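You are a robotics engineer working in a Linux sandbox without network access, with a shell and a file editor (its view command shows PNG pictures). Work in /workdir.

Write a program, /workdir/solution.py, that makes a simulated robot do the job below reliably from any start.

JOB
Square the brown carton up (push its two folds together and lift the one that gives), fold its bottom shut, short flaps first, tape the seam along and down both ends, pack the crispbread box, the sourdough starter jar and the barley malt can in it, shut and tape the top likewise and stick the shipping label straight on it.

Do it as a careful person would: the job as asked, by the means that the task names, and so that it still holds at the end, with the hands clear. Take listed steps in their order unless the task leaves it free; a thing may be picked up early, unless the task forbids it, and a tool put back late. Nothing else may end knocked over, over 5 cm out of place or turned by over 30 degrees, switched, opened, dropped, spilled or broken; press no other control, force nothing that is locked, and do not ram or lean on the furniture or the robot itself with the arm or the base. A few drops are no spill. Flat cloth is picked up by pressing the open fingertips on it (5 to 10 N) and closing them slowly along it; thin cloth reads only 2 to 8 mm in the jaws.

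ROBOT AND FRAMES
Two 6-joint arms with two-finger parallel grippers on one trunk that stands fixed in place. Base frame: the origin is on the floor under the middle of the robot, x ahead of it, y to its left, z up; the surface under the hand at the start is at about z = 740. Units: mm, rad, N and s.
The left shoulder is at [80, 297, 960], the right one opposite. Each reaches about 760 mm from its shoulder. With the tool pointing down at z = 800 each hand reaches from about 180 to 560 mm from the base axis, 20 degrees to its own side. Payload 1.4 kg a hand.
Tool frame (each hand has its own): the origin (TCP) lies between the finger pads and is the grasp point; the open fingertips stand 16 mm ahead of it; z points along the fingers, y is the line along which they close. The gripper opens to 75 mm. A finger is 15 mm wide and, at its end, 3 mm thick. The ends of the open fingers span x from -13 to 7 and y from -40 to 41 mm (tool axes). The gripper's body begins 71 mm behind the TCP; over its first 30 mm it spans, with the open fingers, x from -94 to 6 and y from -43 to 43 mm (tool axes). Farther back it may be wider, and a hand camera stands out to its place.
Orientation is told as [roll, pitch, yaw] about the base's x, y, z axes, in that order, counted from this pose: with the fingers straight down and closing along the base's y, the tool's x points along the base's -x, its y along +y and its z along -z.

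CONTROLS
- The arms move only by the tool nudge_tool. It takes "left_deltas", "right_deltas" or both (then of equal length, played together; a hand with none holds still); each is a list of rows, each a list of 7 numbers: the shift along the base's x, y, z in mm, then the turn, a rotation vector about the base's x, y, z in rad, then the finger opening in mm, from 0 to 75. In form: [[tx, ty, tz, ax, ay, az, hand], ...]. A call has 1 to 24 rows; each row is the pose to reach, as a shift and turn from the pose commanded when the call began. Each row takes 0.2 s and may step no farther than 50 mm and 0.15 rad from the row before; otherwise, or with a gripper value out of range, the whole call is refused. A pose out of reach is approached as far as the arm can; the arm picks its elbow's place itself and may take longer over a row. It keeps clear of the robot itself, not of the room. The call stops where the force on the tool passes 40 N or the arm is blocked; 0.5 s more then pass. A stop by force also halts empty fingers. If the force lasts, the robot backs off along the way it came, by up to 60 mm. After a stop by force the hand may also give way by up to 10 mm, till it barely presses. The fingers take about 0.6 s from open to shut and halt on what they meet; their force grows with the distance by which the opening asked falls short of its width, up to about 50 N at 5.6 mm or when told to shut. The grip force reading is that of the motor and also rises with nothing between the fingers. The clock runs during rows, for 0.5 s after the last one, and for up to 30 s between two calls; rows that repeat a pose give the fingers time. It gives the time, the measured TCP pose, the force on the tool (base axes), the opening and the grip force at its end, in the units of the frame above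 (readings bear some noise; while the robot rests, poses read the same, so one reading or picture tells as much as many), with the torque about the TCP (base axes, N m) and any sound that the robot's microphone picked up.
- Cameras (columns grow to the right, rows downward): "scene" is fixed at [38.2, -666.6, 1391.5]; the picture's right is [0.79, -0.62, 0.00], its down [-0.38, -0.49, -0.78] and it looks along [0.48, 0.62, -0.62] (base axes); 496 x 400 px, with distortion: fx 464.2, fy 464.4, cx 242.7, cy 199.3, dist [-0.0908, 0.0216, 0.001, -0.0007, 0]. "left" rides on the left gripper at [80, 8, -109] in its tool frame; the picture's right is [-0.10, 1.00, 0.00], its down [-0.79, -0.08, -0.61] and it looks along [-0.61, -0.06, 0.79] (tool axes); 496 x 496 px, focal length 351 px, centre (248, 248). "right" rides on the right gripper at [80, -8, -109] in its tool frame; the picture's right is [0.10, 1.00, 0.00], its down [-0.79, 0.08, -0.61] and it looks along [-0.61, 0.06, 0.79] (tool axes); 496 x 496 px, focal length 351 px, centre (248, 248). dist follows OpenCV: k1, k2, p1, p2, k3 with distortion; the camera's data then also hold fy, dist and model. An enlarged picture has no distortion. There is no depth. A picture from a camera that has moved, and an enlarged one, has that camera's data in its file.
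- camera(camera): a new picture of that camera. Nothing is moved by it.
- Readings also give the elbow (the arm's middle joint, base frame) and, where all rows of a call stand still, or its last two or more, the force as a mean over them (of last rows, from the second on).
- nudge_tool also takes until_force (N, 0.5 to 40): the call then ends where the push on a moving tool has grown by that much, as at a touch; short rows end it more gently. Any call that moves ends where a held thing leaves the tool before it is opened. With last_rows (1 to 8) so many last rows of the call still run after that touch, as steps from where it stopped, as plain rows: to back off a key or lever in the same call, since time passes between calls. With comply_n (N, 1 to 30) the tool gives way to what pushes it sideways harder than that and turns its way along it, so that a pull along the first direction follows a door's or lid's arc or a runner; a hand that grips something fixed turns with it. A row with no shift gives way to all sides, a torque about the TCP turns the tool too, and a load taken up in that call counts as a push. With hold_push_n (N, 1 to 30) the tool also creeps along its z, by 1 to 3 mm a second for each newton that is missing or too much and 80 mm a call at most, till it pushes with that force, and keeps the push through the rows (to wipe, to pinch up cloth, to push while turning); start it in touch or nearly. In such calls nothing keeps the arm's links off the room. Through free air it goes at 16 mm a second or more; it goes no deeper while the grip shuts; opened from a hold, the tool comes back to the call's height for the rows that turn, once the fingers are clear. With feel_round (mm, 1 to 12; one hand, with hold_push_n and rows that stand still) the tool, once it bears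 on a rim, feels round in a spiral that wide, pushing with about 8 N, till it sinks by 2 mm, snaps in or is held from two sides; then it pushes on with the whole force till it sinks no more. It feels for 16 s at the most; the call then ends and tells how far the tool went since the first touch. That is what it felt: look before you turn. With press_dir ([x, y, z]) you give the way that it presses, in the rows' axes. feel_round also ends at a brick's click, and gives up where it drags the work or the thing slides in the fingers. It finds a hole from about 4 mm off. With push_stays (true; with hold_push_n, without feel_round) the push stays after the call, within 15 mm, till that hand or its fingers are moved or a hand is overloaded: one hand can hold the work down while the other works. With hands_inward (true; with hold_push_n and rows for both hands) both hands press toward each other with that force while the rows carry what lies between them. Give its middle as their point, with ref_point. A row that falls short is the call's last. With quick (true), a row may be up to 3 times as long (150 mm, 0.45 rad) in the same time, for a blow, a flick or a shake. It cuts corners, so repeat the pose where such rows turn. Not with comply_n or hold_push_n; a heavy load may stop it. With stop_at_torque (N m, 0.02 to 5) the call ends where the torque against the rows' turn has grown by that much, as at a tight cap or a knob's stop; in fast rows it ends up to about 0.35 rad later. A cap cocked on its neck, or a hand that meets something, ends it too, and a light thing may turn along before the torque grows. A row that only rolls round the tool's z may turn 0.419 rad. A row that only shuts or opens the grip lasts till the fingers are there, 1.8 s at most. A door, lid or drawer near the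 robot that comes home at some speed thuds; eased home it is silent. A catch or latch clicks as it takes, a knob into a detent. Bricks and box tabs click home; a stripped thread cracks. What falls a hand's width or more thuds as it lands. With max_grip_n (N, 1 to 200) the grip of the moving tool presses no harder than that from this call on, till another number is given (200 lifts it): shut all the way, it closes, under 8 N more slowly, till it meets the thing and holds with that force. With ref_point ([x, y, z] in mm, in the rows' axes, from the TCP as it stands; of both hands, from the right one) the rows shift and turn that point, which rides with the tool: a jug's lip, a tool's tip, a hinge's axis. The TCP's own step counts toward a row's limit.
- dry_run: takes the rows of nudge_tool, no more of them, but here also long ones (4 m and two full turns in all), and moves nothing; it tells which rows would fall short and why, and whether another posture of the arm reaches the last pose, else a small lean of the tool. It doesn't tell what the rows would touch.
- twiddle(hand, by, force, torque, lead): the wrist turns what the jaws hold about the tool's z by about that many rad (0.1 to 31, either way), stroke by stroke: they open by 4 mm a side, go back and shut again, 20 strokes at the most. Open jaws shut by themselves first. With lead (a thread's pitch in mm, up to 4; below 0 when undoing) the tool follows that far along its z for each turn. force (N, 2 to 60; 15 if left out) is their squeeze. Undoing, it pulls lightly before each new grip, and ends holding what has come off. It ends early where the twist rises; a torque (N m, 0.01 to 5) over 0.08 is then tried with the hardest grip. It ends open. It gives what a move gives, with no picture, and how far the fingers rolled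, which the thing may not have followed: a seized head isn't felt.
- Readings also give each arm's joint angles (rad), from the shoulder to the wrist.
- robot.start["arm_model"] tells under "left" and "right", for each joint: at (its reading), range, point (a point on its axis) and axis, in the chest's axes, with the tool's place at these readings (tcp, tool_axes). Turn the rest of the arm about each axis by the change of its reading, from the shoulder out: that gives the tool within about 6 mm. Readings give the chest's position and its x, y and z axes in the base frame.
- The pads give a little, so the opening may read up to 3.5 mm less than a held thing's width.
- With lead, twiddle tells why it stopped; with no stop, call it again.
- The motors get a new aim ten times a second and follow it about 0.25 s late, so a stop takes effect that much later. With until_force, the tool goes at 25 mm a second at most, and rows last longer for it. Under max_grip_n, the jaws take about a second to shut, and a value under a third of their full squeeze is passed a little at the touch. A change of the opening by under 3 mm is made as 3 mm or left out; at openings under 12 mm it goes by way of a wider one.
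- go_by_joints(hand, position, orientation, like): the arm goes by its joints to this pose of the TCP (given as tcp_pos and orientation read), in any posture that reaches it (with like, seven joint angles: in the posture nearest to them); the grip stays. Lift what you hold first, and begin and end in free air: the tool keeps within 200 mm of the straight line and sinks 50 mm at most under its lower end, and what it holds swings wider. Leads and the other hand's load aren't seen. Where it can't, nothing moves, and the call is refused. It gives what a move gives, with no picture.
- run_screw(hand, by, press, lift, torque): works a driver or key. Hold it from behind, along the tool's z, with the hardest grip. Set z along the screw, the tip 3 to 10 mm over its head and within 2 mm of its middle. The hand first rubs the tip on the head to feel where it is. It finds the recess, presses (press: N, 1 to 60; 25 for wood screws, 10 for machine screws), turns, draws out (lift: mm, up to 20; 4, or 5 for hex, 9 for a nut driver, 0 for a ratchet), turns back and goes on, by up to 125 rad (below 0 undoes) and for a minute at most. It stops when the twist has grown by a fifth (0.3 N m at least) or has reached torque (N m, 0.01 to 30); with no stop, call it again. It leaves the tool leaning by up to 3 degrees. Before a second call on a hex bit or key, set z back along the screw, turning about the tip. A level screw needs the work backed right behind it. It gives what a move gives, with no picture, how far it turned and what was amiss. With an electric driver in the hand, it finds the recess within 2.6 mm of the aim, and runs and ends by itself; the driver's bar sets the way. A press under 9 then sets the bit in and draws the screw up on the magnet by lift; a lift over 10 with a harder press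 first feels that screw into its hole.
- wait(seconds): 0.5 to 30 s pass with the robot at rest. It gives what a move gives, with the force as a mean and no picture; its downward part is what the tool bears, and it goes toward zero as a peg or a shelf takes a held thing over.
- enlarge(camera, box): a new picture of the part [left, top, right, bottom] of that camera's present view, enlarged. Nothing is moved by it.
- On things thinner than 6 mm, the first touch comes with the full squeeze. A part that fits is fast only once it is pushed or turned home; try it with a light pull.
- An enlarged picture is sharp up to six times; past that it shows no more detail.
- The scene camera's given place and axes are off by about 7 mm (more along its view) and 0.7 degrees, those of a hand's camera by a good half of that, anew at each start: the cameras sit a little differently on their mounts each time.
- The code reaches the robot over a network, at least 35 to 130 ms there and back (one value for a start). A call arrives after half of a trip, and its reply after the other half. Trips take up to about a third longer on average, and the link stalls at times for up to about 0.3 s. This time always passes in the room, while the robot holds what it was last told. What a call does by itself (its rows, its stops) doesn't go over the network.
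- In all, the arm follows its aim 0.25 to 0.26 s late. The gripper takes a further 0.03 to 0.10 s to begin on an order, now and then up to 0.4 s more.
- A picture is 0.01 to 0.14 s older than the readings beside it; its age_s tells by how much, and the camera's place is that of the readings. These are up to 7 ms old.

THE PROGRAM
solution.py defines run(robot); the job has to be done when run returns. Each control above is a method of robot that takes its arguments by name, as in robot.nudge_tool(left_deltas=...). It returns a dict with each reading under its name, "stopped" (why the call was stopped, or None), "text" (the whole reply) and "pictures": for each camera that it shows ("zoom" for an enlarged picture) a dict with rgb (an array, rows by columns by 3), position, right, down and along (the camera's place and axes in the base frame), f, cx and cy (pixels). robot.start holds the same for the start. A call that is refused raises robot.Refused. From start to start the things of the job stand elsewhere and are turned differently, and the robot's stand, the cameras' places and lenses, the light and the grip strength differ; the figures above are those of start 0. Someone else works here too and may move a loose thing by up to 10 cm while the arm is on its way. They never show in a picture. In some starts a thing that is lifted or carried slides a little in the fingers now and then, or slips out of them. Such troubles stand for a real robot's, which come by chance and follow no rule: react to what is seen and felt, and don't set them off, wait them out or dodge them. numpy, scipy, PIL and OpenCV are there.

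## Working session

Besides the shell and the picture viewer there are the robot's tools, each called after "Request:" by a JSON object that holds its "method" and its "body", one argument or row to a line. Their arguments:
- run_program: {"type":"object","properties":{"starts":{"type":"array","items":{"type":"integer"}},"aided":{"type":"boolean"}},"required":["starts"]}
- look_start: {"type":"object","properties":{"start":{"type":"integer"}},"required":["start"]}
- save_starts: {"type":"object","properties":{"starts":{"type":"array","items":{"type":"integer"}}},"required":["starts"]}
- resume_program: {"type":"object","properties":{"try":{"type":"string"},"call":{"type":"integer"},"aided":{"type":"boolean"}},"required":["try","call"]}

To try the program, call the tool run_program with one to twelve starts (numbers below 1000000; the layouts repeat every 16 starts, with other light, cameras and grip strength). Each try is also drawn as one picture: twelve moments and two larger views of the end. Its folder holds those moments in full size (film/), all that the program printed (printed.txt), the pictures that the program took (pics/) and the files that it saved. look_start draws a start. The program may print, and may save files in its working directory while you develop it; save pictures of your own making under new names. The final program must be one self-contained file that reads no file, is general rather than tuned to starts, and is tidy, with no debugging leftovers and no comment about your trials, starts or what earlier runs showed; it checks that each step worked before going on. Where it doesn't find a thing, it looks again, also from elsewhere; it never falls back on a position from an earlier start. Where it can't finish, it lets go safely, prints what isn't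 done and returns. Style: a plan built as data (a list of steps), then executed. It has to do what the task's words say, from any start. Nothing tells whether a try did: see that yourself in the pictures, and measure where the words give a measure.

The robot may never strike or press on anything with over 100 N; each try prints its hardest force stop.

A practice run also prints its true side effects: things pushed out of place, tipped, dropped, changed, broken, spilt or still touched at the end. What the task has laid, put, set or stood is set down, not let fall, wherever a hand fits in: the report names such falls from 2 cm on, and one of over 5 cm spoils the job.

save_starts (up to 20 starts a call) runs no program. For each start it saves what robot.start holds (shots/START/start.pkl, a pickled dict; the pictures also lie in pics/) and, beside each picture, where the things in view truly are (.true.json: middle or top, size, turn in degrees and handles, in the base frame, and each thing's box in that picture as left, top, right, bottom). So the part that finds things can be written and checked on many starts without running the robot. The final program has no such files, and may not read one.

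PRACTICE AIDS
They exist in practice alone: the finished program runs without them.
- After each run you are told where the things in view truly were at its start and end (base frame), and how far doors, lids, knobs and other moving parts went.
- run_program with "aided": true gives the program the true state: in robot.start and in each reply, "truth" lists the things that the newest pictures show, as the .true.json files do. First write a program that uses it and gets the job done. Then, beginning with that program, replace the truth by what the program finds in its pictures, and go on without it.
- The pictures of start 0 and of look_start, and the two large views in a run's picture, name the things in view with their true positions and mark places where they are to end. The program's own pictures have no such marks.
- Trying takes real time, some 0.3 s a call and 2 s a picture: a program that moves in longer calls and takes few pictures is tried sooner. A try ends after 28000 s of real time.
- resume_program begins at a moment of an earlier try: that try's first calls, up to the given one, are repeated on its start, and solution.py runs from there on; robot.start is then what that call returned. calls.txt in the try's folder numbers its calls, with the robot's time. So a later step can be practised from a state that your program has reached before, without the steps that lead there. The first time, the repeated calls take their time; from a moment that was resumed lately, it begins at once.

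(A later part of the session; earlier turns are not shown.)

```bash
cd /workdir; cat src/20_arms.py
```

```text
# ---------------------------------------------------------------- moving the arms

STIFFNESS = vec(80, 80, 80, 10, 10, 10)
FRICTION = vec(6.5, 11, 17.5, 21.5, 19.5, 15.5) / 1000
LOAD_FRICTION = vec(0, 1.7, 0, 0, 0, 0) / 1000
SAG = vec(0, 0.55, 0.45, 0, 0, 0) / 1000
FLEX = vec(0, 0.8, 0.6, 5, 9, 9) / 1000
PLAY = vec(3, 0.8, 0.6, 2.1, 3, 2.5) / 1000
MOST_LEAD = 0.52
FULL_GRIP = 200
NO_FORCE = np.zeros(3)
# Unknown errors. For each arm: six joint zeros, its foot's shift and turn, its camera's shift and turn.
ERROR_SLOT = {'left': slice(0, 18), 'right': slice(18, 36), 'scene': slice(36, 42)}
ERROR_SIZE = np.r_[2 * [0.015, 0.015, 0.015, 0.05, 0.035, 0.04, 2, 2, 2, 0.004, 0.004, 0.001,
                        3, 3, 3, 0.006, 0.006, 0.006], 5, 5, 5, 0.008, 0.008, 0.008]


def first_errors():
    """The errors to start from and their covariance; the joint zeros cancel at the middle of the work space."""
    errors, mixing = np.zeros(len(ERROR_SIZE)), np.eye(len(ERROR_SIZE))
    for hand in HANDS:
        at = ERROR_SLOT[hand].start
        errors[at + 8], errors[at + 10] = -3.0, -0.015
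        middle = joints_for(hand, Pose((375, 250 * SIDE[hand], 900), DOWN))[0]
        mixing[at + 6:at + 9, at:at + 6] = -jacobian(hand, middle)[:3]
    return errors, mixing @ np.diag(ERROR_SIZE ** 2) @ mixing.T


def displaced(pose, error):
    return Pose(pose.p + error[:3], from_rotvec(error[3:]) @ pose.R)


def footing(hand, errors):
    """How the whole arm is displaced."""
    return displaced(Pose(FOOT[hand]), errors[ERROR_SLOT[hand]][6:12]) * Pose(-FOOT[hand])


def true_tool(hand, q, errors):
    return footing(hand, errors) * tool_at(hand, q + errors[ERROR_SLOT[hand]][:6])


class Trouble(Exception):
    """A step has not worked."""


class Way:
    """A pose that a hand passes, with its finger gap there and the force that it gives at the tool point `at`."""

    def __init__(self, pose, gap=None, force=NO_FORCE, at=TIP, pace=35.0, rest=0):
        self.pose, self.gap, self.force, self.at, self.pace, self.rest = pose, gap, force, at, pace, rest

    def toward(self, other, share, gap):
        weights = vec((1 - share) * norm(self.force), share * norm(other.force)) + 1e-9
        return Way(self.pose.toward(other.pose, share), gap, self.force + share * (other.force - self.force),
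                   weights @ [self.at, other.at] / weights.sum())


class Load:
    """What a hand carries: its weight, its middle of mass and balls that cover it, in tool axes."""

    def __init__(self, weight=0.0, middle=NO_FORCE, balls=()):
        self.weight, self.middle, self.balls = weight, middle, np.reshape(balls, (-1, 4))


class Arms:
    """Moves both hands to true poses, allowing for the joints' errors, friction and give."""

    def __init__(self, robot):
        self.robot = robot
        self.reply = robot.start
        self.errors, self.doubt = first_errors()
        self.load = {hand: Load() for hand in HANDS}
        self.gap = {hand: float(np.clip(self.reply[hand + '_finger_gap'], 0, 75)) for hand in HANDS}
        self.sent, self.goal, self.drag, self.trim = {}, {}, {}, {}
        self.most_grip = dict.fromkeys(HANDS, FULL_GRIP)
        self.adrift = set()
        self.heard = ''
        for hand in HANDS:
            self.take_stock(hand)

    def take_stock(self, hand):
        """The hand is commanded to where it is."""
        self.sent[hand] = self.reading(hand)
        self.drag[hand], self.trim[hand] = np.zeros(6), np.zeros(6)
        self.goal[hand] = Way(self.sent[hand])
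        self.goal[hand] = Way(self.pose(hand), None, -self.load[hand].weight * Z, self.load[hand].middle)

    def call(self, control, **arguments):
        reply = getattr(self.robot, control)(**arguments)
        if 'left_tcp_pos' in reply:
            self.reply = reply
        if control not in ('camera', 'enlarge'):
            self.heard += ' '.join(re.findall(r'heard: (.*)', reply['text'])) + ' '
        return reply

    def reading(self, hand):
        angles = Rotation.from_euler('xyz', self.reply[hand + '_orientation'])
        return Pose(self.reply[hand + '_tcp_pos'], angles.as_matrix() @ DOWN)

    def opening(self, hand):
        return self.reply[hand + '_finger_gap']

    def force(self, hand):
        return np.array(self.reply[hand + '_wrist_force'], float)

    def effort(self, hand, q, way):
        """Joint torques for the load and the push; a push is kept below what would count as a blocked arm."""
        load, push = self.load[hand], joint_torques(hand, q, way.force, way.at)
        if norm(way.force) > 15:
            push /= max(1.0, norm(jacobian(hand, q)[3:] @ (push / STIFFNESS)) / MOST_LEAD)
        return joint_torques(hand, q, load.weight * Z, load.middle) + push

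    def give(self, hand, way):
        """How far the command has to lie beyond the pose for the load and the push."""
        q = joints_for(hand, way.pose)[0]
        return jacobian(hand, q)[:3] @ (self.effort(hand, q, way) / STIFFNESS)

    def bent_joints(self, hand):
        """The joint angles as read, with the links' bend but without the zeros' errors."""
        q = joints_for(hand, self.reading(hand))[0]
        return q - FLEX * (own_weight(hand, q) + self.effort(hand, q, self.goal[hand])) - PLAY * self.drag[hand]

    def pose(self, hand):
        return true_tool(hand, self.bent_joints(hand), self.errors)

    def joints(self, hand, pose):
        return joints_for(hand, footing(hand, self.errors).inv() * pose)

    def room(self, hand, pose):
        return self.joints(hand, pose)[1]

    def tip(self, hand):
        return self.pose(hand)(TIP)

    def aim(self, hand):
        return self.goal[hand].pose

    def miss(self, hand):
        return norm(self.tip(hand) - self.aim(hand)(TIP))

    def on_tool(self, hand, gap=None):
        gap = max(self.gap[hand], self.opening(hand)) if gap is None else gap
        return np.vstack([hand_balls(hand, gap), self.load[hand].balls])

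    def command_for(self, hand, q, way, drag):
        effort, weight = self.effort(hand, q, way), own_weight(hand, q)
        q = (q - self.errors[ERROR_SLOT[hand]][:6] + self.trim[hand] + FLEX * (weight + effort) + SAG * weight
             + effort / STIFFNESS + drag * (FRICTION + LOAD_FRICTION * np.abs(weight + effort) + PLAY))
        return np.clip(q, JOINT_RANGE[:, 0] + 0.01, JOINT_RANGE[:, 1] - 0.01)

    def spread(self, stages):
        """Cuts stages (each a dict of hand: Way) into short steps."""
        last, gaps, steps = dict(self.goal), dict(self.gap), []
        for stage in stages:
            count = 1
            for hand, way in stage.items():
                shift, angle = last[hand].pose.gap_to(way.pose)
                push = norm(self.give(hand, way) - self.give(hand, Way(way.pose, None, last[hand].force, last[hand].at)))
                count = max(count, math.ceil(max(shift / way.pace, angle / min(0.13, 0.04 + way.pace / 400), push / 22) - 0.01))
                gaps[hand] = gaps[hand] if way.gap is None else way.gap
            for i in range(count + max(way.rest for way in stage.values())):
                share = min(1.0, (i + 1) / count)
                steps.append({hand: last[hand].toward(way, share, gaps[hand]) for hand, way in stage.items()})
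            last.update(stage)
        return steps

    def first_of(self, steps):
        """As many steps as one call takes: a push that grows much within a call would count as a blocked arm."""
        before = {hand: self.give(hand, self.goal[hand]) for hand in HANDS}
        for count, step in enumerate(steps[1:24], 1):
            if any(norm(self.give(hand, way) - before[hand]) > 36 for hand, way in step.items()):
                return steps[:count]
        return steps[:24]

    def rows_for(self, steps):
        """For each row and each hand that it moves: the pose to command, the Way and the joints' drag."""
        sent, drag, rows = dict(self.sent), dict(self.drag), []
        joints = {hand: self.joints(hand, self.aim(hand))[0] for hand in HANDS}
        for number, step in enumerate(steps):
            wanted, count = {}, 1
            for hand, way in step.items():
                q, room = self.joints(hand, way.pose)
                if room < -0.2:
                    raise Trouble(f'the {hand} hand cannot reach {way.pose.p.round()}')
                drag[hand] = np.clip(drag[hand] + (q - joints[hand]) / 0.002, -1, 1)
                joints[hand] = q
                wanted[hand] = tool_at(hand, self.command_for(hand, q, way, drag[hand]))
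                shift, angle = sent[hand].gap_to(wanted[hand])
                count = max(count, math.ceil(max(shift / 49, angle / 0.147)))
            rows += [(number, {hand: (sent[hand].toward(wanted[hand], (i + 1) / count), step[hand], drag[hand])
                               for hand in step}) for i in range(count)]
            sent.update(wanted)
        return rows

    def deltas(self, hand, rows):
        """The hand's rows for the robot, and its state after each of them."""
        sent, way = self.sent[hand], self.goal[hand]
        states = [(sent, Way(way.pose, self.gap[hand], way.force, way.at), self.drag[hand])]
        for _, row in rows:
            states.append(row.get(hand, states[-1]))
        return [[*map(float, pose.p - sent.p), *map(float, rotvec(pose.R @ sent.R.T)), float(way.gap)]
                for pose, way, _ in states[1:]], states

    def run(self, *stages, **options):
        """Takes the hands through the stages."""
        steps, shortfalls = self.spread(stages), 0
        while steps:
            rows = self.rows_for(self.first_of(steps))
            while len(rows) > 24:
                rows = [row for row in rows if row[0] < rows[24][0]] or rows[:24]
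            moves = {hand: self.deltas(hand, rows) for hand in HANDS if any(hand in row for _, row in rows)}
            reply = self.call('nudge_tool', **{hand + '_deltas': move[0] for hand, move in moves.items()}, **options)
            short = {hand: (int(row), float(by)) for hand, row, by in
                     re.findall(r'(\w+) hand out of reach.*?row (\d+).*?short by ([\d.]+)', reply['text'])}
            last = [int(row) for row in re.findall(r'row (\d+)', reply['stopped'] or '')]
            last = min(last + [row for row, _ in short.values()] + [len(rows)])
            for hand, (_, states) in moves.items():
                self.sent[hand], self.goal[hand], self.drag[hand] = states[last]
                self.gap[hand] = self.goal[hand].gap
                if hand in short:
                    step = states[last - 1][0].gap_to(self.sent[hand])[0]
                    self.sent[hand] = self.sent[hand].toward(states[last - 1][0], short[hand][1] / max(step, short[hand][1], 1))
                    self.adrift.add(hand)
            steps = steps[rows[last - 1][0] + 1:]
            if reply['stopped']:
                steps = self.after_stop(reply['stopped'], shortfalls) + steps
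            shortfalls += bool(short or reply['stopped'])
            if shortfalls > 6:
                raise Trouble('the arms cannot go that way')

    def after_stop(self, reason, shortfalls):
        """A stop leaves both hands commanded to where they are. Gives the steps that take them back to their goals.

        Card that leaves the fingers is no trouble, nor is an arm that lags once behind a growing push.
        """
        goals = dict(self.goal)
        for hand in HANDS:
            self.take_stock(hand)
        self.adrift.update(HANDS)
        loaded = any(self.load[hand].weight and f'{hand} hand' in reason for hand in HANDS)
        if not ('left the tool' in reason and not loaded or 'blocked' in reason and not shortfalls):
            raise Trouble(reason.split(';')[0])
        return self.spread([goals])

    def grip(self, hands, gap, width=0.0, force=FULL_GRIP):
        """Sets the fingers, and waits till they are there, have met something that wide or stand still."""
        limit = {'max_grip_n': force} if any(self.most_grip[hand] != force for hand in hands) else {}
        self.most_grip.update(dict.fromkeys(hands, force))
        for _ in range(5):
            before = {hand: self.opening(hand) for hand in hands}
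            self.run({hand: Way(way.pose, gap, way.force, way.at, rest=2) for hand, way in self.goal.items() if hand in hands}, **limit)
            if all(abs(self.opening(hand) - gap) < width + 2 or abs(self.opening(hand) - before[hand]) < 0.5 for hand in hands):
                break

    def ease_off(self):
        """Ends all pushes, and draws the hands a little away from where they work."""
        for hand in sorted(HANDS, key=lambda hand: self.load[hand].weight):
            pose, along = self.pose(hand), self.pose(hand).R[:, 2]
            self.run({hand: Way(pose, pace=15, rest=1)})
            if self.load[hand].balls.size:
                shifts = [100 * Z, 50 * Z]
            else:
                shifts = [35 * Z - 60 * along, -60 * along, 40 * Z, -25 * along]
                if self.opening(hand) > self.gap[hand] + 1.5:
                    self.grip([hand], min(75.0, self.opening(hand) + 35))
            reachable = [pose.shifted(shift) for shift in shifts if self.room(hand, pose.shifted(shift)) > 0.03]
            self.run(*[{hand: Way(away, pace=12)} for away in reachable[:1]])

    def settle(self, *hands):
        """In free air: takes out the error that the joints' friction has left."""
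        for _ in range(2):
            hands = [hand for hand in hands if self.miss(hand) > 2]
            for hand in hands:
                miss = self.joints(hand, self.aim(hand))[0] - self.joints(hand, self.pose(hand))[0]
                miss = np.where(np.abs(miss) > 0.0025, miss, 0).clip(-0.02, 0.02)
                self.trim[hand] = self.trim[hand] + np.where(miss * self.drag[hand] < 0, miss / 2, miss)
                self.drag[hand] = np.where(miss, np.sign(miss), self.drag[hand])
            if hands:
                self.run({hand: Way(self.aim(hand), rest=1) for hand in hands})

    def regain(self):
        """In free air: makes sure again of the commanded pose after rows that fell short."""
        for hand in sorted(self.adrift):
            self.take_stock(hand)
            pose = self.sent[hand]
            try:
                self.call('go_by_joints', hand=hand, position=list(map(float, pose.p)),
                          orientation=list(map(float, Rotation.from_matrix(pose.R @ DOWN).as_euler('xyz'))),
                          like=list(map(float, self.reply[hand + '_joint angles'])))
            except self.robot.Refused:
                continue
            self.adrift.discard(hand)


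# ---------------------------------------------------------------- free ways through the room

BODY = [(Pose((45, 0, 780)), vec(115, 425, 88)), (Pose((30, 0, 880)), vec(70, 400, 25))] \
    + [(Pose(FOOT[hand]), vec(62, 62, 60)) for hand in HANDS]
HOME = {hand: Pose((235, 325 * SIDE[hand], 965), down(-12 * SIDE[hand], 3)) for hand in HANDS}


def block(pose, low, high):
    """A box as its middle's pose and its half sizes."""
    return pose * Pose((vec(*low) + high) / 2), (vec(*high) - low) / 2


def off_block(middles, radii, pose, half):
    out = np.abs(pose.inv()(middles)) - half
    return (np.linalg.norm(np.maximum(out, 0), axis=-1) + np.minimum(out.max(-1), 0) - radii).min(-1)


def off_balls(middles, radii, others, other_radii):
    apart = np.linalg.norm(middles[..., :, None, :] - others[..., None, :, :], axis=-1)
    return (apart - radii[:, None] - other_radii).min((-1, -2))


def joint_line(stations):
    """Joint angles in small steps through the stations."""
    line = [stations[0]]
    for start, end in zip(stations, stations[1:]):
        count = max(1, math.ceil(np.max(np.abs(end - start) / vec(0.07, 0.07, 0.07, 0.1, 0.1, 0.12))))
        line += [start + (end - start) * (i + 1) / count for i in range(count)]
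    return np.array(line)


class Router:
    """Finds ways for the hands that keep clear of the blocks, the robot's body and each other."""

    MARGIN = 22.0
    ARM_MARGIN = 18.0

    def __init__(self, arms, blocks):
        self.arms, self.blocks = arms, blocks

    def clearance(self, hand, q, other=None, gap=None):
        """Free distance (mm) at joint angles q; `other` are the other arm's."""
        on_tool = self.arms.on_tool(hand, gap)
        middles, radii = arm_balls(hand, q, on_tool)
        n = len(on_tool)
        free = [off_block(middles, radii, *b) for b in self.blocks]
        free += [off_block(middles[..., :n, :], radii[:n], *b) for b in BODY]
        free.append(off_balls(middles[..., :n, :], radii[:n], middles[..., n:n + 7, :], radii[n:n + 7]))
        if other is not None:
            others = arm_balls(OTHER[hand], other, self.arms.on_tool(OTHER[hand]))
            free.append(off_balls(middles, radii, *others) - self.ARM_MARGIN)
        return np.min(free, 0)

    def between(self, joints):
        """Free distance (mm) between the two arms at these joint angles."""
        return off_balls(*[part for hand, q in joints.items() for part in arm_balls(hand, q, self.arms.on_tool(hand))])

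    def shortfall(self, hand, line, other):
        """By how much a line comes nearer to things than the margin, or than its own ends do."""
        free = self.clearance(hand, line, other)
        tips = arm_chain(hand, line)[2]
        wanted = np.full(len(line), self.MARGIN)
        for end in (0, -1):
            wanted = np.minimum(wanted, free[end] - 2 + 0.2 * np.linalg.norm(tips - tips[end], axis=1))
        return float(np.max(wanted - free))

    def line(self, hand, start, end, other=None):
        def raised(q, height):
            pose = tool_at(hand, q)
            for shift in (height * Z, height * Z - 0.3 * height * pose.R[:, 2], -height * pose.R[:, 2]):
                if self.arms.room(hand, pose.shifted(shift)) > 0.03:
                    return joints_for(hand, pose.shifted(shift))[0]
            return np.clip(q - vec(0, height / 400, 0, 0, 0, 0), *JOINT_RANGE.T)

        firsts = [[]] + [[raised(start, height)] for height in (50, 110, 180)]
        lasts = [[]] + [[raised(end, height)] for height in (50, 110, 180)]
        dice = np.random.default_rng(0)
        middles = [[], [joints_for(hand, HOME[hand])[0]]]
        middles += [[np.clip((start + end) / 2 - vec(0, 0.2, 0, 0, 0, 0) + dice.normal(0, 0.35, 6),
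                             JOINT_RANGE[:, 0] + 0.1, JOINT_RANGE[:, 1] - 0.1)] for _ in range(25)]
        lines = sorted((joint_line([start] + a + b + c + [end]) for a in firsts for b in middles for c in lasts),
                       key=len)
        best = None
        for line in lines:
            short = self.shortfall(hand, line, other)
            if best is None or short < best[0]:
                best = short, line
            if short <= 0:
                break
        return best

    def stages(self, targets, pace):
        """Stages that bring the hands to their target poses: together if that is safe, else in turn."""
        starts = {hand: joints_for(hand, self.arms.aim(hand))[0] for hand in HANDS}
        ends = {hand: joints_for(hand, pose)[0] for hand, pose in targets.items()}
        for hand, pose in targets.items():
            if self.arms.room(hand, pose) < -0.15:
                raise Trouble(f'the {hand} hand cannot reach {pose.p.round()}')
        plans = []
        if len(targets) == 2:
            lines = {hand: self.line(hand, starts[hand], ends[hand])[1] for hand in HANDS}
            shares = np.linspace(0, 1, max(len(line) for line in lines.values()))
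            lines = {hand: np.column_stack([np.interp(shares, np.linspace(0, 1, len(line)), q) for q in line.T])
                     for hand, line in lines.items()}
            plans.append((max(self.shortfall(hand, lines[hand], lines[OTHER[hand]]) for hand in HANDS),
                          [{hand: lines[hand][i] for hand in HANDS} for i in range(1, len(shares))]))
        for order in itertools.permutations(targets):
            if not plans or min(short for short, _ in plans) > 0:
                now, worst, plan = dict(starts), -math.inf, []
                for hand in order:
                    if plan:
                        worst = max(worst, min(self.between(starts), self.between(ends), 40.0) - self.between(now))
                    short, line = self.line(hand, starts[hand], ends[hand], now[OTHER[hand]])
                    now[hand], worst, plan = ends[hand], max(worst, short), plan + [{hand: q} for q in line[1:]]
                plans.append((worst, plan))
        short, plan = min(plans, key=lambda p: p[0])
        if short > self.MARGIN:
            raise Trouble('there is no free way for the hands')
        return [{hand: Way(tool_at(hand, q), pace=pace) for hand, q in step.items()} for step in plan]
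```

```bash
cd /workdir; cat src/50_bench.py src/90_plan.py; cat dev/tail.py
```

```text
# ---------------------------------------------------------------- the work bench

LOOKOUT = {hand: Pose((330, 290 * SIDE[hand], 1035), down(-3 * SIDE[hand], 20)) for hand in HANDS}
# Postures (x, y, z, yaw, lean, side, as for the left hand) from which the cameras show the arms' errors.
POSTURES = ((400, 150, 1020, -25, 16, 0), (430, 140, 900, -85, 5, 0), (440, 170, 930, 20, 5, -40),
            (330, 110, 880, -35, 35, 0), (470, 150, 900, -110, -5, 25))


def mirrored(x, y, z, yaw, lean, side):
    return {hand: Pose((x, y * s, z), down(yaw * s, lean, side * s)) for hand, s in SIDE.items()}


def best_fit(fits):
    return max(filter(None, fits), key=lambda fit: fit.match, default=None)


class Bench:
    """What is known of the table and the things on it, with the means to look at them and to get about."""

    def __init__(self, robot):
        self.arms, self.things = Arms(robot), {}
        self.eyes = Eyes(self.arms, self.things)
        self.edge = self.ends = self.site = self.flat_site = None
        self.held, self.homes, self.lost, self.packed = {}, {}, {}, set()
        self.sights, self.landings = [], []

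    @property
    def carton(self):
        return self.things['carton']

    @property
    def free(self):
        return [hand for hand in HANDS if hand not in self.held]

    def put(self, thing):
        self.things[thing.name] = thing
        return thing

    def hold(self, hand, thing, pose):
        """The hand has the thing at about that pose in tool axes, centred and squared by the jaws."""
        self.things.pop(thing.name, None)
        if not thing.round_one:
            across = pose.R[:, 1] * np.sign(pose.R[1, 1])
            pose = Pose(R=from_rotvec(np.cross(across, Y))) * pose
        pose = pose.shifted(-pose(thing.grip_y * Y)[1] * Y)
        middle = pose(20 * X if thing.name == GUN.name else 0 * X)
        if hand not in self.held:
            self.arms.goal[hand] = Way(self.arms.aim(hand), None, -thing.weight * Z, middle)
        self.held[hand] = thing.moved(pose)
        self.arms.load[hand] = Load(thing.weight, middle, np.column_stack([pose(thing.balls[:, :3]), thing.balls[:, 3]]))

    def release(self, hand, pose=None):
        thing, way, load = self.held.pop(hand), self.arms.goal[hand], self.arms.load[hand]
        self.arms.goal[hand] = Way(way.pose, None, way.force + load.weight * Z, load.middle)
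        self.arms.load[hand] = Load()
        if pose is not None:
            self.put(thing.moved(pose))

    def grips(self, hand, thing):
        return abs(self.arms.opening(hand) + 1.5 - thing.width) < 7

    def check_grip(self, hand):
        if not self.grips(hand, self.held[hand]):
            raise Trouble(f'the {self.held[hand].name} has left the fingers')

    def look_in_hand(self, hand, cameras):
        """Measures how the held thing lies between the jaws."""
        self.check_grip(hand)
        thing, tool = self.held[hand], self.arms.pose(hand)
        views = self.views(thing.between(tool), cameras)
        found = None
        for angle in (0, -10, 10):
            guess = thing.moved(Pose(R=turn(Y, angle)) * thing.pose).between(tool)
            other = self.eyes.fit(guess, views, (16, 12, 8, 5, 3, 2), learn=False)
            if other and other.match > (found.match + 0.12 if found else 0):
                found = other
        if found:
            self.hold(hand, thing, tool.inv() * found.pose)
        return self.held[hand]

    def lift(self, hand, height):
        """Takes up the weight, and then raises the hand briskly: a loaded arm that creeps would count as blocked."""
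        pose = self.arms.aim(hand)
        for rise in (1, height):
            self.arms.run({hand: Way(pose.shifted(rise * Z), pace=height / 3)})

    def blocks(self, without=()):
        """The table, what stands beside and behind it, and the things on it."""
        if self.ends is None:
            room = (((150, -900, 0), (1200, 900, 830)), ((0, 450, 0), (1200, 900, 2000)),
                    ((0, -900, 0), (1200, -450, 920)), ((620, -900, 0), (1200, 900, 1200)))
            return [block(Pose(), *corners) for corners in room]
        right, left = self.ends
        room = (((self.edge - 10, -900, 0), (1200, 900, TABLE - 10)), ((0, left + 110, 0), (1200, 1200, 2000)),
                ((0, -1200, 0), (1200, right - 100, 910)))
        leaflet = block(Pose((max(630, self.edge + 370), 0, TABLE), turn(Y, 26)), (0, -270, -100), (300, 380, 320))
        return [block(Pose(), *corners) for corners in room] + [leaflet] + \
            [part for name, thing in self.things.items() if name not in without for part in thing.blocks()]

    def ease(self, stages, without=()):
        """The least free distance (mm) that these stages leave, a joint near its end counting as little."""
        router, in_joints, in_room = Router(self.arms, self.blocks(without)), 60.0, 60.0
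        for stage in stages:
            joints = {hand: joints_for(hand, way.pose)[0] for hand, way in stage.items()}
            for hand, q in joints.items():
                room, idle = self.arms.room(hand, stage[hand].pose), OTHER[hand]
                others = [joints.get(idle)]
                if idle in self.held and idle not in stage:
                    others = [joints_for(idle, pose)[0] for pose in (self.arms.aim(idle), self.arms.sent[idle])]
                in_joints = min(in_joints, 150 * room - 5)
                if room > 0:
                    in_room = min(in_room, *[router.clearance(hand, q, other, stage[hand].gap) for other in others])
        return float(min(in_joints, in_room, in_joints + in_room - 15))

    def go(self, targets, pace=45.0):
        """Brings hands through free air to their targets, each a pose or a Way. Fingers shut first and open last."""
        arms = self.arms
        arms.regain()
        ways = {hand: target if isinstance(target, Way) else Way(target) for hand, target in targets.items()}
        for idle in set(HANDS) - set(ways) - set(self.held):
            joints = {hand: joints_for(hand, ways.get(hand, arms.goal[hand]).pose)[0] for hand in HANDS}
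            if not arms.goal[idle].force.any() and Router(arms, []).between(joints) < 22:
                ways[idle] = Way(HOME[idle])
        arms.trim.update({hand: np.zeros(6) for hand in ways})
        shutting = {hand: Way(arms.aim(hand), way.gap, rest=2) for hand, way in ways.items()
                    if way.gap is not None and way.gap < arms.gap[hand] - 3}
        if shutting:
            arms.run(shutting)
        stages = Router(arms, self.blocks()).stages({hand: way.pose for hand, way in ways.items()}, pace)
        arms.run(*stages, {hand: Way(way.pose, way.gap, rest=1) for hand, way in ways.items()})

    def watching(self, hands, point, distance):
        """A free stage in which the hands' cameras have a point well in view."""
        def choices(hand):
            for rise, swing in itertools.product((50, 40, 62), (20, 0, 40, -20, -40)):
                yaw = bearing(point - FOOT[hand]) - swing * SIDE[hand]
                R = down(yaw, 70 - rise)
                eye = point + distance * (sin(rise) * Z - cos(rise) * heading(yaw))
                yield Way(Pose(eye - R @ vec(80, 0, -109), R), 75)

        best = [sorted(choices(hand), key=lambda way: -min(30.0, self.ease([{hand: way}])))[:6] for hand in hands]
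        return max((dict(zip(hands, ways)) for ways in itertools.product(*best)),
                   key=lambda stage: min(30.0, self.ease([stage])))

    def views(self, thing, hands):
        views = [self.eyes.hand_view(hand) for hand in hands]
        return views + [self.eyes.scene_view(thing.pose.p, 150 + thing.girth / 2.5)]

    def find(self, thing, views):
        """The thing wherever on the table these views show it, or None."""
        taken = [other.block() for name, other in self.things.items() if name != thing.name]
        taken.append(block(Pose(), (0, -900, 0), ((self.edge or 300) + 10, 900, 1000)))
        quarters = np.array_split(np.arange(0, thing.period or 1, 7.5) - thing.period / 2, thing.period // 90 or 1)
        best = None
        for patch in self.eyes.patches(thing, views, taken):
            guesses = [self.eyes.search(patch, views[:7], min(100.0, thing.girth / 7), turns, 9) for turns in quarters]
            best = best_fit([best] + [self.eyes.fit(guess, views, (20, 14, 10, 7, 5, 3, 2), learn=False) for guess in guesses])
            if best and best.match > 0.65:
                break
        return best

    def locate(self, thing, views):
        """The thing where it was expected or near there, or None."""
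        found = self.eyes.fit(thing, views, learn=False)
        if found is None or found.match < 0.65:
            turns = np.arange(-40, 41, 8) if thing.period else [0]
            other = self.eyes.fit(self.eyes.search(thing, views, 126, turns, 9), views, learn=False)
            if other and (found is None or other.match > found.match + 0.05):
                found = other
        return found

    def measure(self, thing, views, rivals=None):
        """Locates a thing and learns from it. Where it fits poorly, its rivals are tried too."""
        found = self.locate(thing, views)
        if rivals and (found is None or found.match < 0.85):
            other = best_fit(self.locate(rival, views) for rival in rivals(found or thing))
            if other and (found is None or other.match > found.match + 0.05):
                found = other
        return found and self.eyes.fit(found, views, (3, 2))

    def overviews(self):
        """Views of the whole table, from one place after another."""
        for poses in (LOOKOUT, mirrored(*POSTURES[0]), HOME):
            self.go({hand: Way(poses[hand], 75) for hand in self.free})
            yield [self.eyes.hand_view(hand) for hand in self.free] + [self.eyes.scene_view(vec(480, 0, TABLE), 1100)]

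    def look(self, thing, hands=HANDS, rivals=None):
        """Measures a thing from where the hands are; if that fails, they look from elsewhere and come back."""
        stations = {hand: self.arms.goal[hand] for hand in self.free}
        for went, views in enumerate(itertools.chain([self.views(thing, hands)], self.overviews())):
            found = self.measure(thing, views, rivals) or self.find(thing, views)
            if found:
                self.sights = views
                self.put(found)
                if went and found.pose.gap_to(thing.pose)[0] < 15:
                    self.go(stations)
                return found
        raise Trouble(f'the {thing.name} is not to be seen')

    def inspect(self, expected=None):
        """The free hands stand back and measure the carton, in whatever state it is."""
        carton = self.put(expected or self.carton)
        self.go(self.watching(self.free, carton.pose.p, 330))
        return self.look(carton, self.free, lambda found: found.rivals() + self.landings)

    def retrieve(self, name):
        """Looks for a thing that has slipped from the fingers, however it has come to lie."""
        for views in self.overviews():
            found = best_fit(self.find(resting, views) for resting in RESTINGS[name])
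            if found:
                return self.put(found)
        return None


def calibrate(bench, views):
    """Finds the flat carton, and from it the errors of the arms and cameras."""
    arms, eyes, reaches = bench.arms, bench.eyes, (35, 25, 18, 12, 8, 5, 3, 2, 2)
    slots = np.array([(-35, side * y, 4.5) for side in (1, -1) for y in range(60, 120, 5)])
    for guess in list(eyes.patches(Carton().posed(), views[:5], [])):
        arms.errors, arms.doubt = first_errors()
        carton = eyes.fit(eyes.search(guess, views[2:5], 96, np.arange(0, 180, 6), 12), views, reaches)
        if carton and carton.match > 0.65:
            poses = [carton.pose.turned(Z, angle) for angle in (0, 180)]
            carton = carton.posed(min(poses, key=lambda pose: np.nanmean(eyes.shade(views, pose(slots), 'light'))))
            arms.errors, arms.doubt = first_errors()
            return eyes.fit(carton, views, reaches) or carton
    raise Trouble('the flat carton is not to be seen')


def survey(bench):
    """Finds everything on the table, and the errors of the arms and cameras."""
    eyes, views = bench.eyes, []
    bench.things.clear()
    bench.ends = None
    for poses in (LOOKOUT, HOME, *[mirrored(*posture) for posture in POSTURES]):
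        bench.go({hand: Way(pose, 75) for hand, pose in poses.items()})
        views += [eyes.hand_view(hand) for hand in HANDS]
        if poses is HOME:
            views.append(eyes.scene_view(vec(480, 0, TABLE), 1100))
    bench.go(HOME)
    bench.put(calibrate(bench, views))
    lines = np.array([[(x, y, TABLE) for y in range(-400, 400, 10)] for x in range(170, 420, 5)])
    light = np.array([eyes.shade([view], lines, 'light') for view in views])
    steps = np.nanmean(np.abs(light[:, 2:] - light[:, :-2]).clip(0, 0.1), (0, 2))
    bench.edge = float(lines[1 + np.nanargmax(steps), 0, 0])
    for thing in (GUN, FEEDER, *GOODS):
        found = bench.find(thing, views)
        if found is None:
            raise Trouble(f'the {thing.name} is not to be seen')
        views.append(eyes.scene_view(found.pose.p, 150 + thing.girth / 4))
        bench.put(eyes.fit(found, views, (5, 3, 2)) or found)
    sides = np.concatenate([thing.footprint()[:, 1] for thing in bench.things.values()])
    bench.ends = sides.min(), sides.max()
    bench.site = vec(max(450.0, bench.edge + 95), 0, TABLE)
    bench.homes[GUN.name] = bench.things[GUN.name].pose


# ---------------------------------------------------------------- the plan

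# A step that fails is tried again, beginning `back` steps before it.
Step = collections.namedtuple('Step', 'name action arguments back', defaults=({}, 0))
TRIES = 4


def taping(end):
    return [Step(f'fetch the tape gun for the {end}', fetch_gun),
            Step(f'tape the {end}', tape, back=1),
            Step(f'put the tape gun back after the {end}', put_gun_back),
            Step(f'check the tape on the {end}', check_tape, back=3)]


def clear_hands(bench):
    bench.go(HOME)


PLAN = [
    Step('find the things', survey),
    Step('clear a place for the carton', clear_place),
    Step('lay the carton ready', lay_ready),
    Step('square the carton up', square_up, back=1),
    Step('stand the carton bottom up', tumble, dict(end_up=BOTTOM), back=1),
    Step('fold the short bottom flaps', fold_short_flaps),
    Step('fold the long bottom flaps', fold_long_flaps),
    *taping('bottom'),
    Step('stand the carton upright', tumble, dict(end_up=TOP)),
    Step('pack the jar', pack, dict(good=JAR, hand='right', lean=42, entry=(69, 5, 0), place=(72, 15), cornered=True)),
    Step('pack the can', pack, dict(good=CAN, hand='right', lean=37, entry=(69, -24, 0), place=(56, -20))),
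    Step('pack the crispbread', pack, dict(good=CRISPBREAD, hand='left', lean=16, shift=-33, entry=(-18, 0, -90), place=(-4, 0))),
    Step('fold the top flaps', fold_top_flaps),
< truncated lines 292-341 >
...aps = Bench(robot), (Trouble, robot.Refused, ValueError)
    left = carry_out(bench, PLAN, mishaps)
    if left:
        can_tidy = GUN.name in bench.homes and LABEL.name not in [thing.name for thing in bench.held.values()]
        for action in (recover, *[put_gun_back] * can_tidy, clear_hands):
            with contextlib.suppress(*mishaps):
                action(bench)
        print('Not done:', '; '.join(step.name for step in left))
    else:
        print('The carton is packed, taped and labelled.')


# ================================================================ DEV ONLY
import pickle, sys, time, glob, os, traceback
np.set_printoptions(precision=1, suppress=True, linewidth=170)
sys.modules.setdefault(__name__, sys.modules.get(__name__) or type(sys)(__name__))
class Dev:
    trace = False; least = (9,); n = 0; truth = {}; seen = set(); log = []; t0 = time.time(); arms = None
def f1(v): return '[' + ' '.join('%.1f' % x for x in np.ravel(v)) + ']'
def note(r):
    Dev.seen = set()
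    for t in r.get('truth') or []:
        k = t['name'].replace('brown carton ', ''); Dev.truth[k] = t; Dev.seen.add(k)
_call = Arms.call
def call(self, control, **kw):
    Dev.arms = self
    r = _call(self, control, **kw); Dev.n += 1; note(r)
    if Dev.trace and control == 'nudge_tool':
        T = true_carton(); tips = [T[0].inv()(self.tip(h)) for h in HANDS] if T else []
        print(f'[{Dev.n}]', ' '.join(f'{h[0]} {f1(self.tip(h))} Fy {self.force(h)[1]:.1f}' for h in HANDS), '| on', *map(f1, tips), 'fold %.0f' % T[1] if T else '', 'ex%s ey%s' % tuple((100 * T[0].R[:, k]).round().astype(int) for k in (0, 1)) if T else '')
    for l in r['text'].split('\n'):
        if control not in ('camera', 'enlarge') and l.strip() and not l.startswith(('clock', 'left_', 'right_', 'chest', 'right joints allow', 'left joints allow', 'truth', 'stops so')): print(f'  [{Dev.n}] >>', l[:170])
    return r
Arms.call = call
_rows = Arms.rows_for
def rows_for(self, steps):
    for h in HANDS:
        rooms = [self.joints(h, s[h].pose) for s in steps if h in s]
        if rooms: q, r = min(rooms, key=lambda a: a[1]); Dev.least = min(Dev.least, (r, h[0], int(np.argmin(np.minimum(q - JOINT_RANGE[:, 0], JOINT_RANGE[:, 1] - q))) + 1 if np.min(np.minimum(q - JOINT_RANGE[:, 0], JOINT_RANGE[:, 1] - q)) < r + 1e-6 else 0))
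        if rooms and min(r for _, r in rooms) < 0.0: q, r = min(rooms, key=lambda a: a[1]); print(f'  !! {h} room {r:.2f} q', ' '.join('%.2f' % x for x in q))
    return _rows(self, steps)
Arms.rows_for = rows_for
class Pick(pickle.Pickler):
    def reducer_override(self, o):
        return NotImplemented
    def persistent_id(self, o):
        if isinstance(o, type) and o.__name__ in globals() and globals()[o.__name__] is o and o.__module__ == __name__: return o.__name__
        if Dev.arms is not None and o is Dev.arms.robot: return 'ROBOT'
class Unpick(pickle.Unpickler):
    def persistent_load(self, k): return Dev.robot if k == 'ROBOT' else globals()[k]
def dump(o, path):
    with open(path, 'wb') as f: Pick(f).dump(o)
def undump(path):
    return Unpick(open(path, 'rb')).load()
def view_state(self):
    d = dict(self.__dict__); d['maps'] = {}; d['rgb'] = np.round(self.rgb - 4).clip(0, 255).astype(np.uint8); return d
def view_set(self, d):
    self.__dict__.update(d); self.rgb = self.rgb.astype(np.float32) + 4
View.__getstate__ = view_state; View.__setstate__ = view_set
def show(tag='', hands=HANDS):
    a = Dev.arms
    for h in hands:
        m = a.pose(h); g = a.aim(h)
        print(f"[{Dev.n}] {tag} {h[0]} tip={f1(m(TIP))} e={f1(m.p - g.p)} eR={f1(np.degrees(rotvec(m.R @ g.R.T)))} F={f1(a.force(h))} gap={a.opening(h)}")
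def true_carton():
    t = Dev.truth; k = [k for k in ('back wall', 'left wall', 'right wall') if k in Dev.seen]
    if not k: return None
    ey = -unit(t[k[0]]['axis']); ex = None
    for f, sg in (('back bottom flap', 1), ('front bottom flap', -1), ('back top flap', -1), ('front top flap', 1)):
        if f in Dev.seen: ex = sg * unit(t[f]['axis'])
    if ex is None: return None
    ex = unit(ex - ey * (ex @ ey)); R = np.column_stack([ex, ey, np.cross(ex, ey)])
    a = t[k[0]]['now'] if k[0] != 'back wall' else 180 - t[k[0]]['now']
    off = {'back wall': vec(75 * cos(a), 0, 75 * sin(a) + 1.75), 'left wall': vec(-110 - 1.75 * sin(a), 0, 1.75 * cos(a)), 'right wall': vec(110 + 1.75 * sin(a), 0, -1.75 * cos(a))}[k[0]]
    return Pose(vec(*t[k[0]]['centre']) - R @ off, R), a
def box(tag=''):
    t = Dev.truth; T = true_carton()
    s = ' '.join(f"{''.join(w[0] for w in k.split())}={t[k]['now']:.0f}{'' if k in Dev.seen else '?'}" for k in sorted(t) if 'now' in t[k] and 'flap' in k and abs(t[k]['now']) > 3)
    print(f"[{Dev.n}] {tag} true", (f"{f1(T[0].p)} ex{(T[0].R[:,0]*100).round().astype(int)} ey{(T[0].R[:,1]*100).round().astype(int)} yaw {T[0].yaw:.1f} fold {T[1]:.0f}" if T else '-'), s)
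def true_of(name):
    for k, t in Dev.truth.items():
        if name in k and 'goal' not in k and 'centre' in t: return f"{t['centre']} y{t.get('yaw')} t{t.get('tilt')}{'' if k in Dev.seen else '(old)'}"
def draw(thing, views, errors):
    out = []
    for v in views:
        im = np.ascontiguousarray((v.rgb - 4).clip(0, 255).astype(np.uint8)); e = v.eye(errors)
        for th in (thing if isinstance(thing, list) else [thing]):
            o = Outline(v, e, th.parts(), 4.0)
            for p in o.uv:
                if 0 <= p[0] < im.shape[1] and 0 <= p[1] < im.shape[0]: cv2.circle(im, (int(p[0]), int(p[1])), 1, (0, 255, 0), -1)
        s = 496 / max(im.shape[:2]); im = cv2.resize(im, None, fx=s, fy=s); c = np.zeros((496, 496, 3), np.uint8); c[:im.shape[0], :im.shape[1]] = im[:496, :496]; out.append(c)
    return out
def sheet(ims, path='/workdir/tmp/a.png', cols=4, scale=1.0):
    cols = min(cols, len(ims)); ims = ims + [0 * ims[0]] * (-len(ims) % cols)
    W = np.vstack([np.hstack(ims[i:i + cols]) for i in range(0, len(ims), cols)])
    cv2.imwrite(path, cv2.resize(W, None, fx=scale, fy=scale, interpolation=cv2.INTER_AREA)[:, :, ::-1])
def begin(robot):
    sys.stdout = open('log.txt', 'w', buffering=1); Dev.robot = robot; Dev.t0 = time.time(); note(robot.start)
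Dev.split = False; Dev.sheets = True; Dev.mock = False
def truth_line(th):
    if th.name == 'carton':
        T = true_carton(); s = f"carton {f1(th.pose.p)} yaw {th.pose.yaw:.1f} fold {th.fold:.0f} flaps {th.flaps.round().astype(int).tolist()}"
        if T: s += f" | err {f1(th.pose.p - T[0].p)} {np.degrees(th.pose.gap_to(T[0])[1]):.1f}deg fold {T[1]:.0f} " + ' '.join(f"{''.join(w[0] for w in k.split()[:2])}={t['now']:.0f}{'' if k in Dev.seen else '?'}" for k, t in sorted(Dev.truth.items()) if 'now' in t and 'flap' in k and abs(t['now']) > 3)
        return s
    k = {'tape gun': 'red tape gun', 'label feeder': 'shipping label'}.get(th.name, th.name); t = Dev.truth.get(k)
    return f"{th.name} {f1(th.pose.p)} yaw {th.pose.yaw:.1f}" + (f" | err {f1(th.pose.p - t['centre'])} yaw {t.get('yaw')} tilt {t.get('tilt')}{'' if k in Dev.seen else ' (old)'}" if t else '')
_measure = Bench.measure
def measure(self, thing, views, *a, **k):
    r = _measure(self, thing, views, *a, **k)
    print(f'[{Dev.n}] see', (truth_line(r) + f' m={r.match:.2f} moved {r.pose.gap_to(thing.pose)[0]:.0f}') if r else f'{thing.name} NOT FOUND; expected ' + truth_line(thing))
    if thing.name == 'carton' and self.packed and Dev.truth and self.carton.upper_flaps.max() < 20 and not Dev.mock: goods(self)
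    if Dev.sheets: sheet(draw(r or thing, views, self.arms.errors), f'see{Dev.n:03d}.jpg', scale=0.8)
    for h, th in self.held.items():
        if th.name in Dev.seen: print('   held', truth_line(th.moved(self.arms.pose(h) * th.pose)), 'my tilt %.0f' % np.degrees(np.arccos((self.arms.pose(h) * th.pose).R[2, 2])))
    return r
Bench.measure = measure
_find = Bench.find
def find(self, thing, views):
    r = _find(self, thing, views)
    if not Dev.mock and (r is None or r.match < 0.6):
        print(f'[{Dev.n}] find', thing.name, r and 'm=%.2f' % r.match); self.arms.reply = {a: b for a, b in self.arms.reply.items() if a != 'pictures'}
        dump((self, thing, views), f'find{Dev.n:03d}_{thing.name.split()[-1]}.pkl')
    return r
Bench.find = find
_lih = Bench.look_in_hand
def look_in_hand(self, hand, cameras):
    before = self.held[hand].pose; fit = self.eyes.fit; got = []
    def spy(thing, views, *a, **k): r = fit(thing, views, *a, **k); got.append((r, thing, views)); return r
    self.eyes.fit = spy
    try: r = _lih(self, hand, cameras)
    finally: del self.eyes.fit
    w = r.moved(self.arms.pose(hand) * r.pose); ms = [round(g[0].match, 2) if g[0] else 0 for g in got]; got = got[int(np.argmax(ms))]; print('   fits', ms)
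    print(f'[{Dev.n}] in {hand}', truth_line(w), 'my tilt %.1f' % np.degrees(np.arccos(w.pose.R[2, 2])), 'grip at', f1(r.pose.inv().p), 'change', f1(r.pose.p - before.p), f1(np.degrees(rotvec(r.pose.R @ before.R.T))), 'm=%.2f doubt %s' % (got[0].match, f1(got[0].doubt)) if got[0] else 'NOT FOUND', 'gap', self.arms.opening(hand))
    if Dev.sheets: sheet(draw(w, got[2], self.arms.errors), f'see{Dev.n:03d}.jpg', scale=0.8)
    return r
Bench.look_in_hand = look_in_hand
_run = Arms.run
def run_stages(self, *stages, **k):
    contact = any(norm(w.force) > 0 for s in stages for w in s.values())
    if Dev.split and contact and len(stages) > 1:
        for s in stages: _run(self, s, **k); show('', list(s)); box(true_of('tape gun') if 'left' in s and self.load['left'].weight > 4 else '')
    else:
        try: _run(self, *stages, **k)
        finally:
            if not Dev.mock and (contact or Dev.split or len(stages) < 4): show('', [h for h in HANDS if any(h in s for s in stages)])
Arms.run = run_stages
def refresh(bench):
    for proto in (GUN, FEEDER, *GOODS):
        for th in [*bench.things.values(), *bench.held.values()]:
            if th.name == proto.name and np.allclose(th.high, proto.high) and th.period == proto.period: th.__dict__.update(proto.__dict__, pose=th.pose)
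    if not hasattr(bench, 'landings'): bench.landings = []
    bench.eyes.things = bench.things; bench.lost = {}
    if not hasattr(bench.arms, 'most_grip'): bench.arms.most_grip = dict.fromkeys(HANDS, 200)
    if not hasattr(bench, 'homes'):
        bench.homes = {GUN.name: bench.gun_home}; bench.lost = set(); bench.packed = set(bench.packed); bench.sights = []; bench.landing = None
def dev_plan(robot, resume=None, stop=99, plan=None, first=None):
    """resume=(run, pickle name); first = plan index to begin at"""
    begin(robot); plan = list(plan or PLAN); first = first or 0
    if resume:
        bench, Dev.n, Dev.truth = undump(glob.glob(f'/workdir/runs/{resume[0]}*/step{resume[1]}.pkl')[0]); Dev.arms = bench.arms
        refresh(bench)
        if not first and plan == list(PLAN): first = int(str(resume[1]).split('_')[0])
    else: bench = Bench(robot); Dev.arms = bench.arms
    began, times = [], collections.Counter()
    def mark(k, name):
        bench.arms.reply = {a: b for a, b in bench.arms.reply.items() if a != 'pictures'}
        sights, bench.sights = bench.sights, []
        dump((bench, Dev.n, Dev.truth), f'step{k}{"_%d" % times[k] if times[k] else ""}.pkl'); times[k] += 1; bench.sights = sights
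        print(f"== step {k} after call {Dev.n} clock {bench.arms.reply['clock']} real {time.time() - Dev.t0:.0f}", name)
    def wrapped(k, step):
        def action(b, **kw):
            if k < first and not began: return
            began.append(k); mark(k, step.name)
            try: step.action(b, **kw)
            except Exception as e:
                print('TROUBLE', k, repr(e)[:150], ' < '.join(f'{f.name}:{f.lineno}' for f in traceback.extract_tb(e.__traceback__)[:0:-1])); box(); raise
            if Dev.least[0] < 0.12: print('   least room step', k, '%.2f %s J%d' % Dev.least)
            Dev.least = (9,)
            if step.action is survey:
                print('edge', bench.edge, 'ends', f1(bench.ends))
                for th in bench.things.values(): print('  ', truth_line(th), 'm=%.2f' % th.match)
        return step._replace(action=action)
    try: left = carry_out(bench, [wrapped(k, s) for k, s in enumerate(plan[:stop])], (Trouble, robot.Refused, ValueError))
    except Exception: print('Error', traceback.format_exc()[-900:]); left = ['crash']
    mark(min(stop, len(plan)) if not left else 99, 'END' + (' FAILED' if left else ''))
    return bench
_recover = recover
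def recover(bench):
    print(f'== recover after call {Dev.n}'); _recover(bench); print('   recovered; held', {h: t.name for h, t in bench.held.items()}, 'packed', bench.packed)
_check_tape = check_tape
def tape_log(bench):
    carton = bench.carton
    strip = [(along, 1) for along in range(-100, 101, 20)] + [(LONG / 2 + CARD, -drop) for drop in (15, 25, 35)]
    for name, acr in (('on', (-12, -6, 6, 12)), ('off', (-55, -48, 48, 55))):
        spots = carton.lid()(np.array([[(along, across, height) for across in acr] for along, height in strip]))
        for v in bench.sights: print('   tape', name, v.camera, (100 * np.nan_to_num(bench.eyes.shade([v], spots, 'orange')).mean(1)).astype(int))
def check_tape(bench):
    try: _check_tape(bench)
    except Trouble as e:
        print('TROUBLE (ignored)', e)
    tape_log(bench)
PLAN = [s._replace(action=check_tape) if s.action is _check_tape else s for s in PLAN]
def goods(b):
    T = true_carton(); F = b.carton.moved(T[0]).floor() if T else b.carton.floor()
    for g in GOODS:
        t = Dev.truth.get(g.name)
        if t and g.name in b.packed: print('    goods', g.name, f1(F.inv()(vec(*t['centre']))), true_of(g.name))
def tell(b):
    sheet(sum([draw(b.carton, [b.eyes.hand_view(h)], b.arms.errors) for h in HANDS], []) + draw(b.carton, [b.eyes.scene_view(b.carton.pose.p, 400)], b.arms.errors), f'see{Dev.n:03d}.jpg', scale=0.8)
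    goods(b); box()
TELL = Step('tell', tell); SPLIT = Step('split', lambda b: setattr(Dev, 'split', True)); UNSPLIT = Step('unsplit', lambda b: setattr(Dev, 'split', False))
def go_on(robot, run, k, steps): return dev_plan(robot, resume=(run, k), plan=[TELL] * 50 + list(steps), first=50)
def snap(b, cam, point, width, name):
    """an enlarged picture round a point"""
    a = b.arms
    if cam == 'scene': v = b.eyes.scene_view(point, width)
    else:
        v = b.eyes.hand_view(cam)
        if width:
            uv, d = v.pixels(v.eye(a.errors), point); s = min(496, v.focal * width / float(d)); c = np.clip(uv - s / 2, 0, 496 - s)
            v = View(a, cam, a.call('enlarge', camera=cam, box=[int(k) for k in (*c, *(c + s))])['pictures']['zoom'], b.eyes.whites)
    cv2.imwrite(f'snap{Dev.n:03d}_{name}.png', (v.rgb - 4).clip(0, 255).astype(np.uint8)[:, :, ::-1]); return v
def lab(tag=''):
    t = Dev.truth['shipping label']; print(f'[{Dev.n}] {tag} label', {k: v for k, v in t.items() if k not in ('name', 'box')}, 'shipping label' in Dev.seen, 'feeder', true_of('label feeder'), Dev.arms.heard); Dev.arms.heard = ''
```

```bash
cd /workdir; sed -n 28,93p src/90_plan.py; cat dev/brief; ls runs | tail -12
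```

```text
    Step('fold the long bottom flaps', fold_long_flaps),
    *taping('bottom'),
    Step('stand the carton upright', tumble, dict(end_up=TOP)),
    Step('pack the jar', pack, dict(good=JAR, hand='right', lean=42, entry=(69, 5, 0), place=(72, 15), cornered=True)),
    Step('pack the can', pack, dict(good=CAN, hand='right', lean=37, entry=(69, -24, 0), place=(56, -20))),
    Step('pack the crispbread', pack, dict(good=CRISPBREAD, hand='left', lean=16, shift=-33, entry=(-18, 0, -90), place=(-4, 0))),
    Step('fold the top flaps', fold_top_flaps),
    *taping('top'),
    Step('lay the label on the carton', lay_label),
    Step('press the label down', press_label, back=1),
    Step('clear the hands', clear_hands),
]


def recover(bench):
    """After a mishap: frees the hands, and finds out where the carton is and what has slipped from the fingers."""
    arms = bench.arms
    for hand, thing in list(bench.held.items()):
        if thing.weight and not bench.grips(hand, thing):
            bench.release(hand)
            bench.lost[thing.name] = arms.tip(hand)
    arms.ease_off()
    for hand, thing in list(bench.held.items()):
        if thing.name in [good.name for good in GOODS]:
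            carry_to(bench, hand, bench.homes[thing.name])
    if bench.ends is not None:
        bench.inspect()
    for name, place in list(bench.lost.items()):
        if name != GUN.name and is_in_carton(bench, RESTINGS[name][0], place):
            bench.packed.add(name)
        elif not bench.retrieve(name):
            raise Trouble(f'the {name} is not to be seen')
        del bench.lost[name]


def carry_out(bench, plan, mishaps):
    """Works through the plan, and gives the steps that are not done."""
    number, failures, upset = 0, collections.Counter(), False
    while number < len(plan):
        step = plan[number]
        try:
            if upset:
                recover(bench)
            upset = False
            step.action(bench, **step.arguments)
            number += 1
        except mishaps as mishap:
            print(f'Could not {step.name}: {mishap}.')
            failures[number] += 1
            if failures[number] == TRIES:
                break
            number, upset = number - step.back * (not upset), True
    return plan[number:]


def run(robot):
    bench, mishaps = Bench(robot), (Trouble, robot.Refused, ValueError)
    left = carry_out(bench, PLAN, mishaps)
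    if left:
        can_tidy = GUN.name in bench.homes and LABEL.name not in [thing.name for thing in bench.held.values()]
        for action in (recover, *[put_gun_back] * can_tidy, clear_hands):
            with contextlib.suppress(*mishaps):
                action(bench)
        print('Not done:', '; '.join(step.name for step in left))
    else:
        print('The carton is packed, taped and labelled.')
#!/bin/bash
# brief RUN: troubles, folds and goods of each start
for d in /workdir/runs/$1*; do echo "#### $(basename $d)"; grep -E "^(TROUBLE|Error|   recovered)|NOT FOUND| find |END|!!|stopped in|out of reach" $d/log.txt | cut -c1-${W:-200} | uniq | head -${N:-30}
awk '/== step (4|5) /{print "   before step " $3 ": " last} /see carton/{for(i=1;i<=NF;i++) if($i=="fold"){last="fold " $(i+1); break}}' $d/log.txt | tr '\n' ' '; echo; grep "goods" $d/log.txt | tail -3 | cut -c1-100; grep "see shipping label" $d/log.txt | tail -1 | cut -c1-140; done
092_start26
093_start26
094_start26
095_start26
096_start26
097_start26
098_start26
099_start26
100_start27
100_start30
101_start16
101_start17
```

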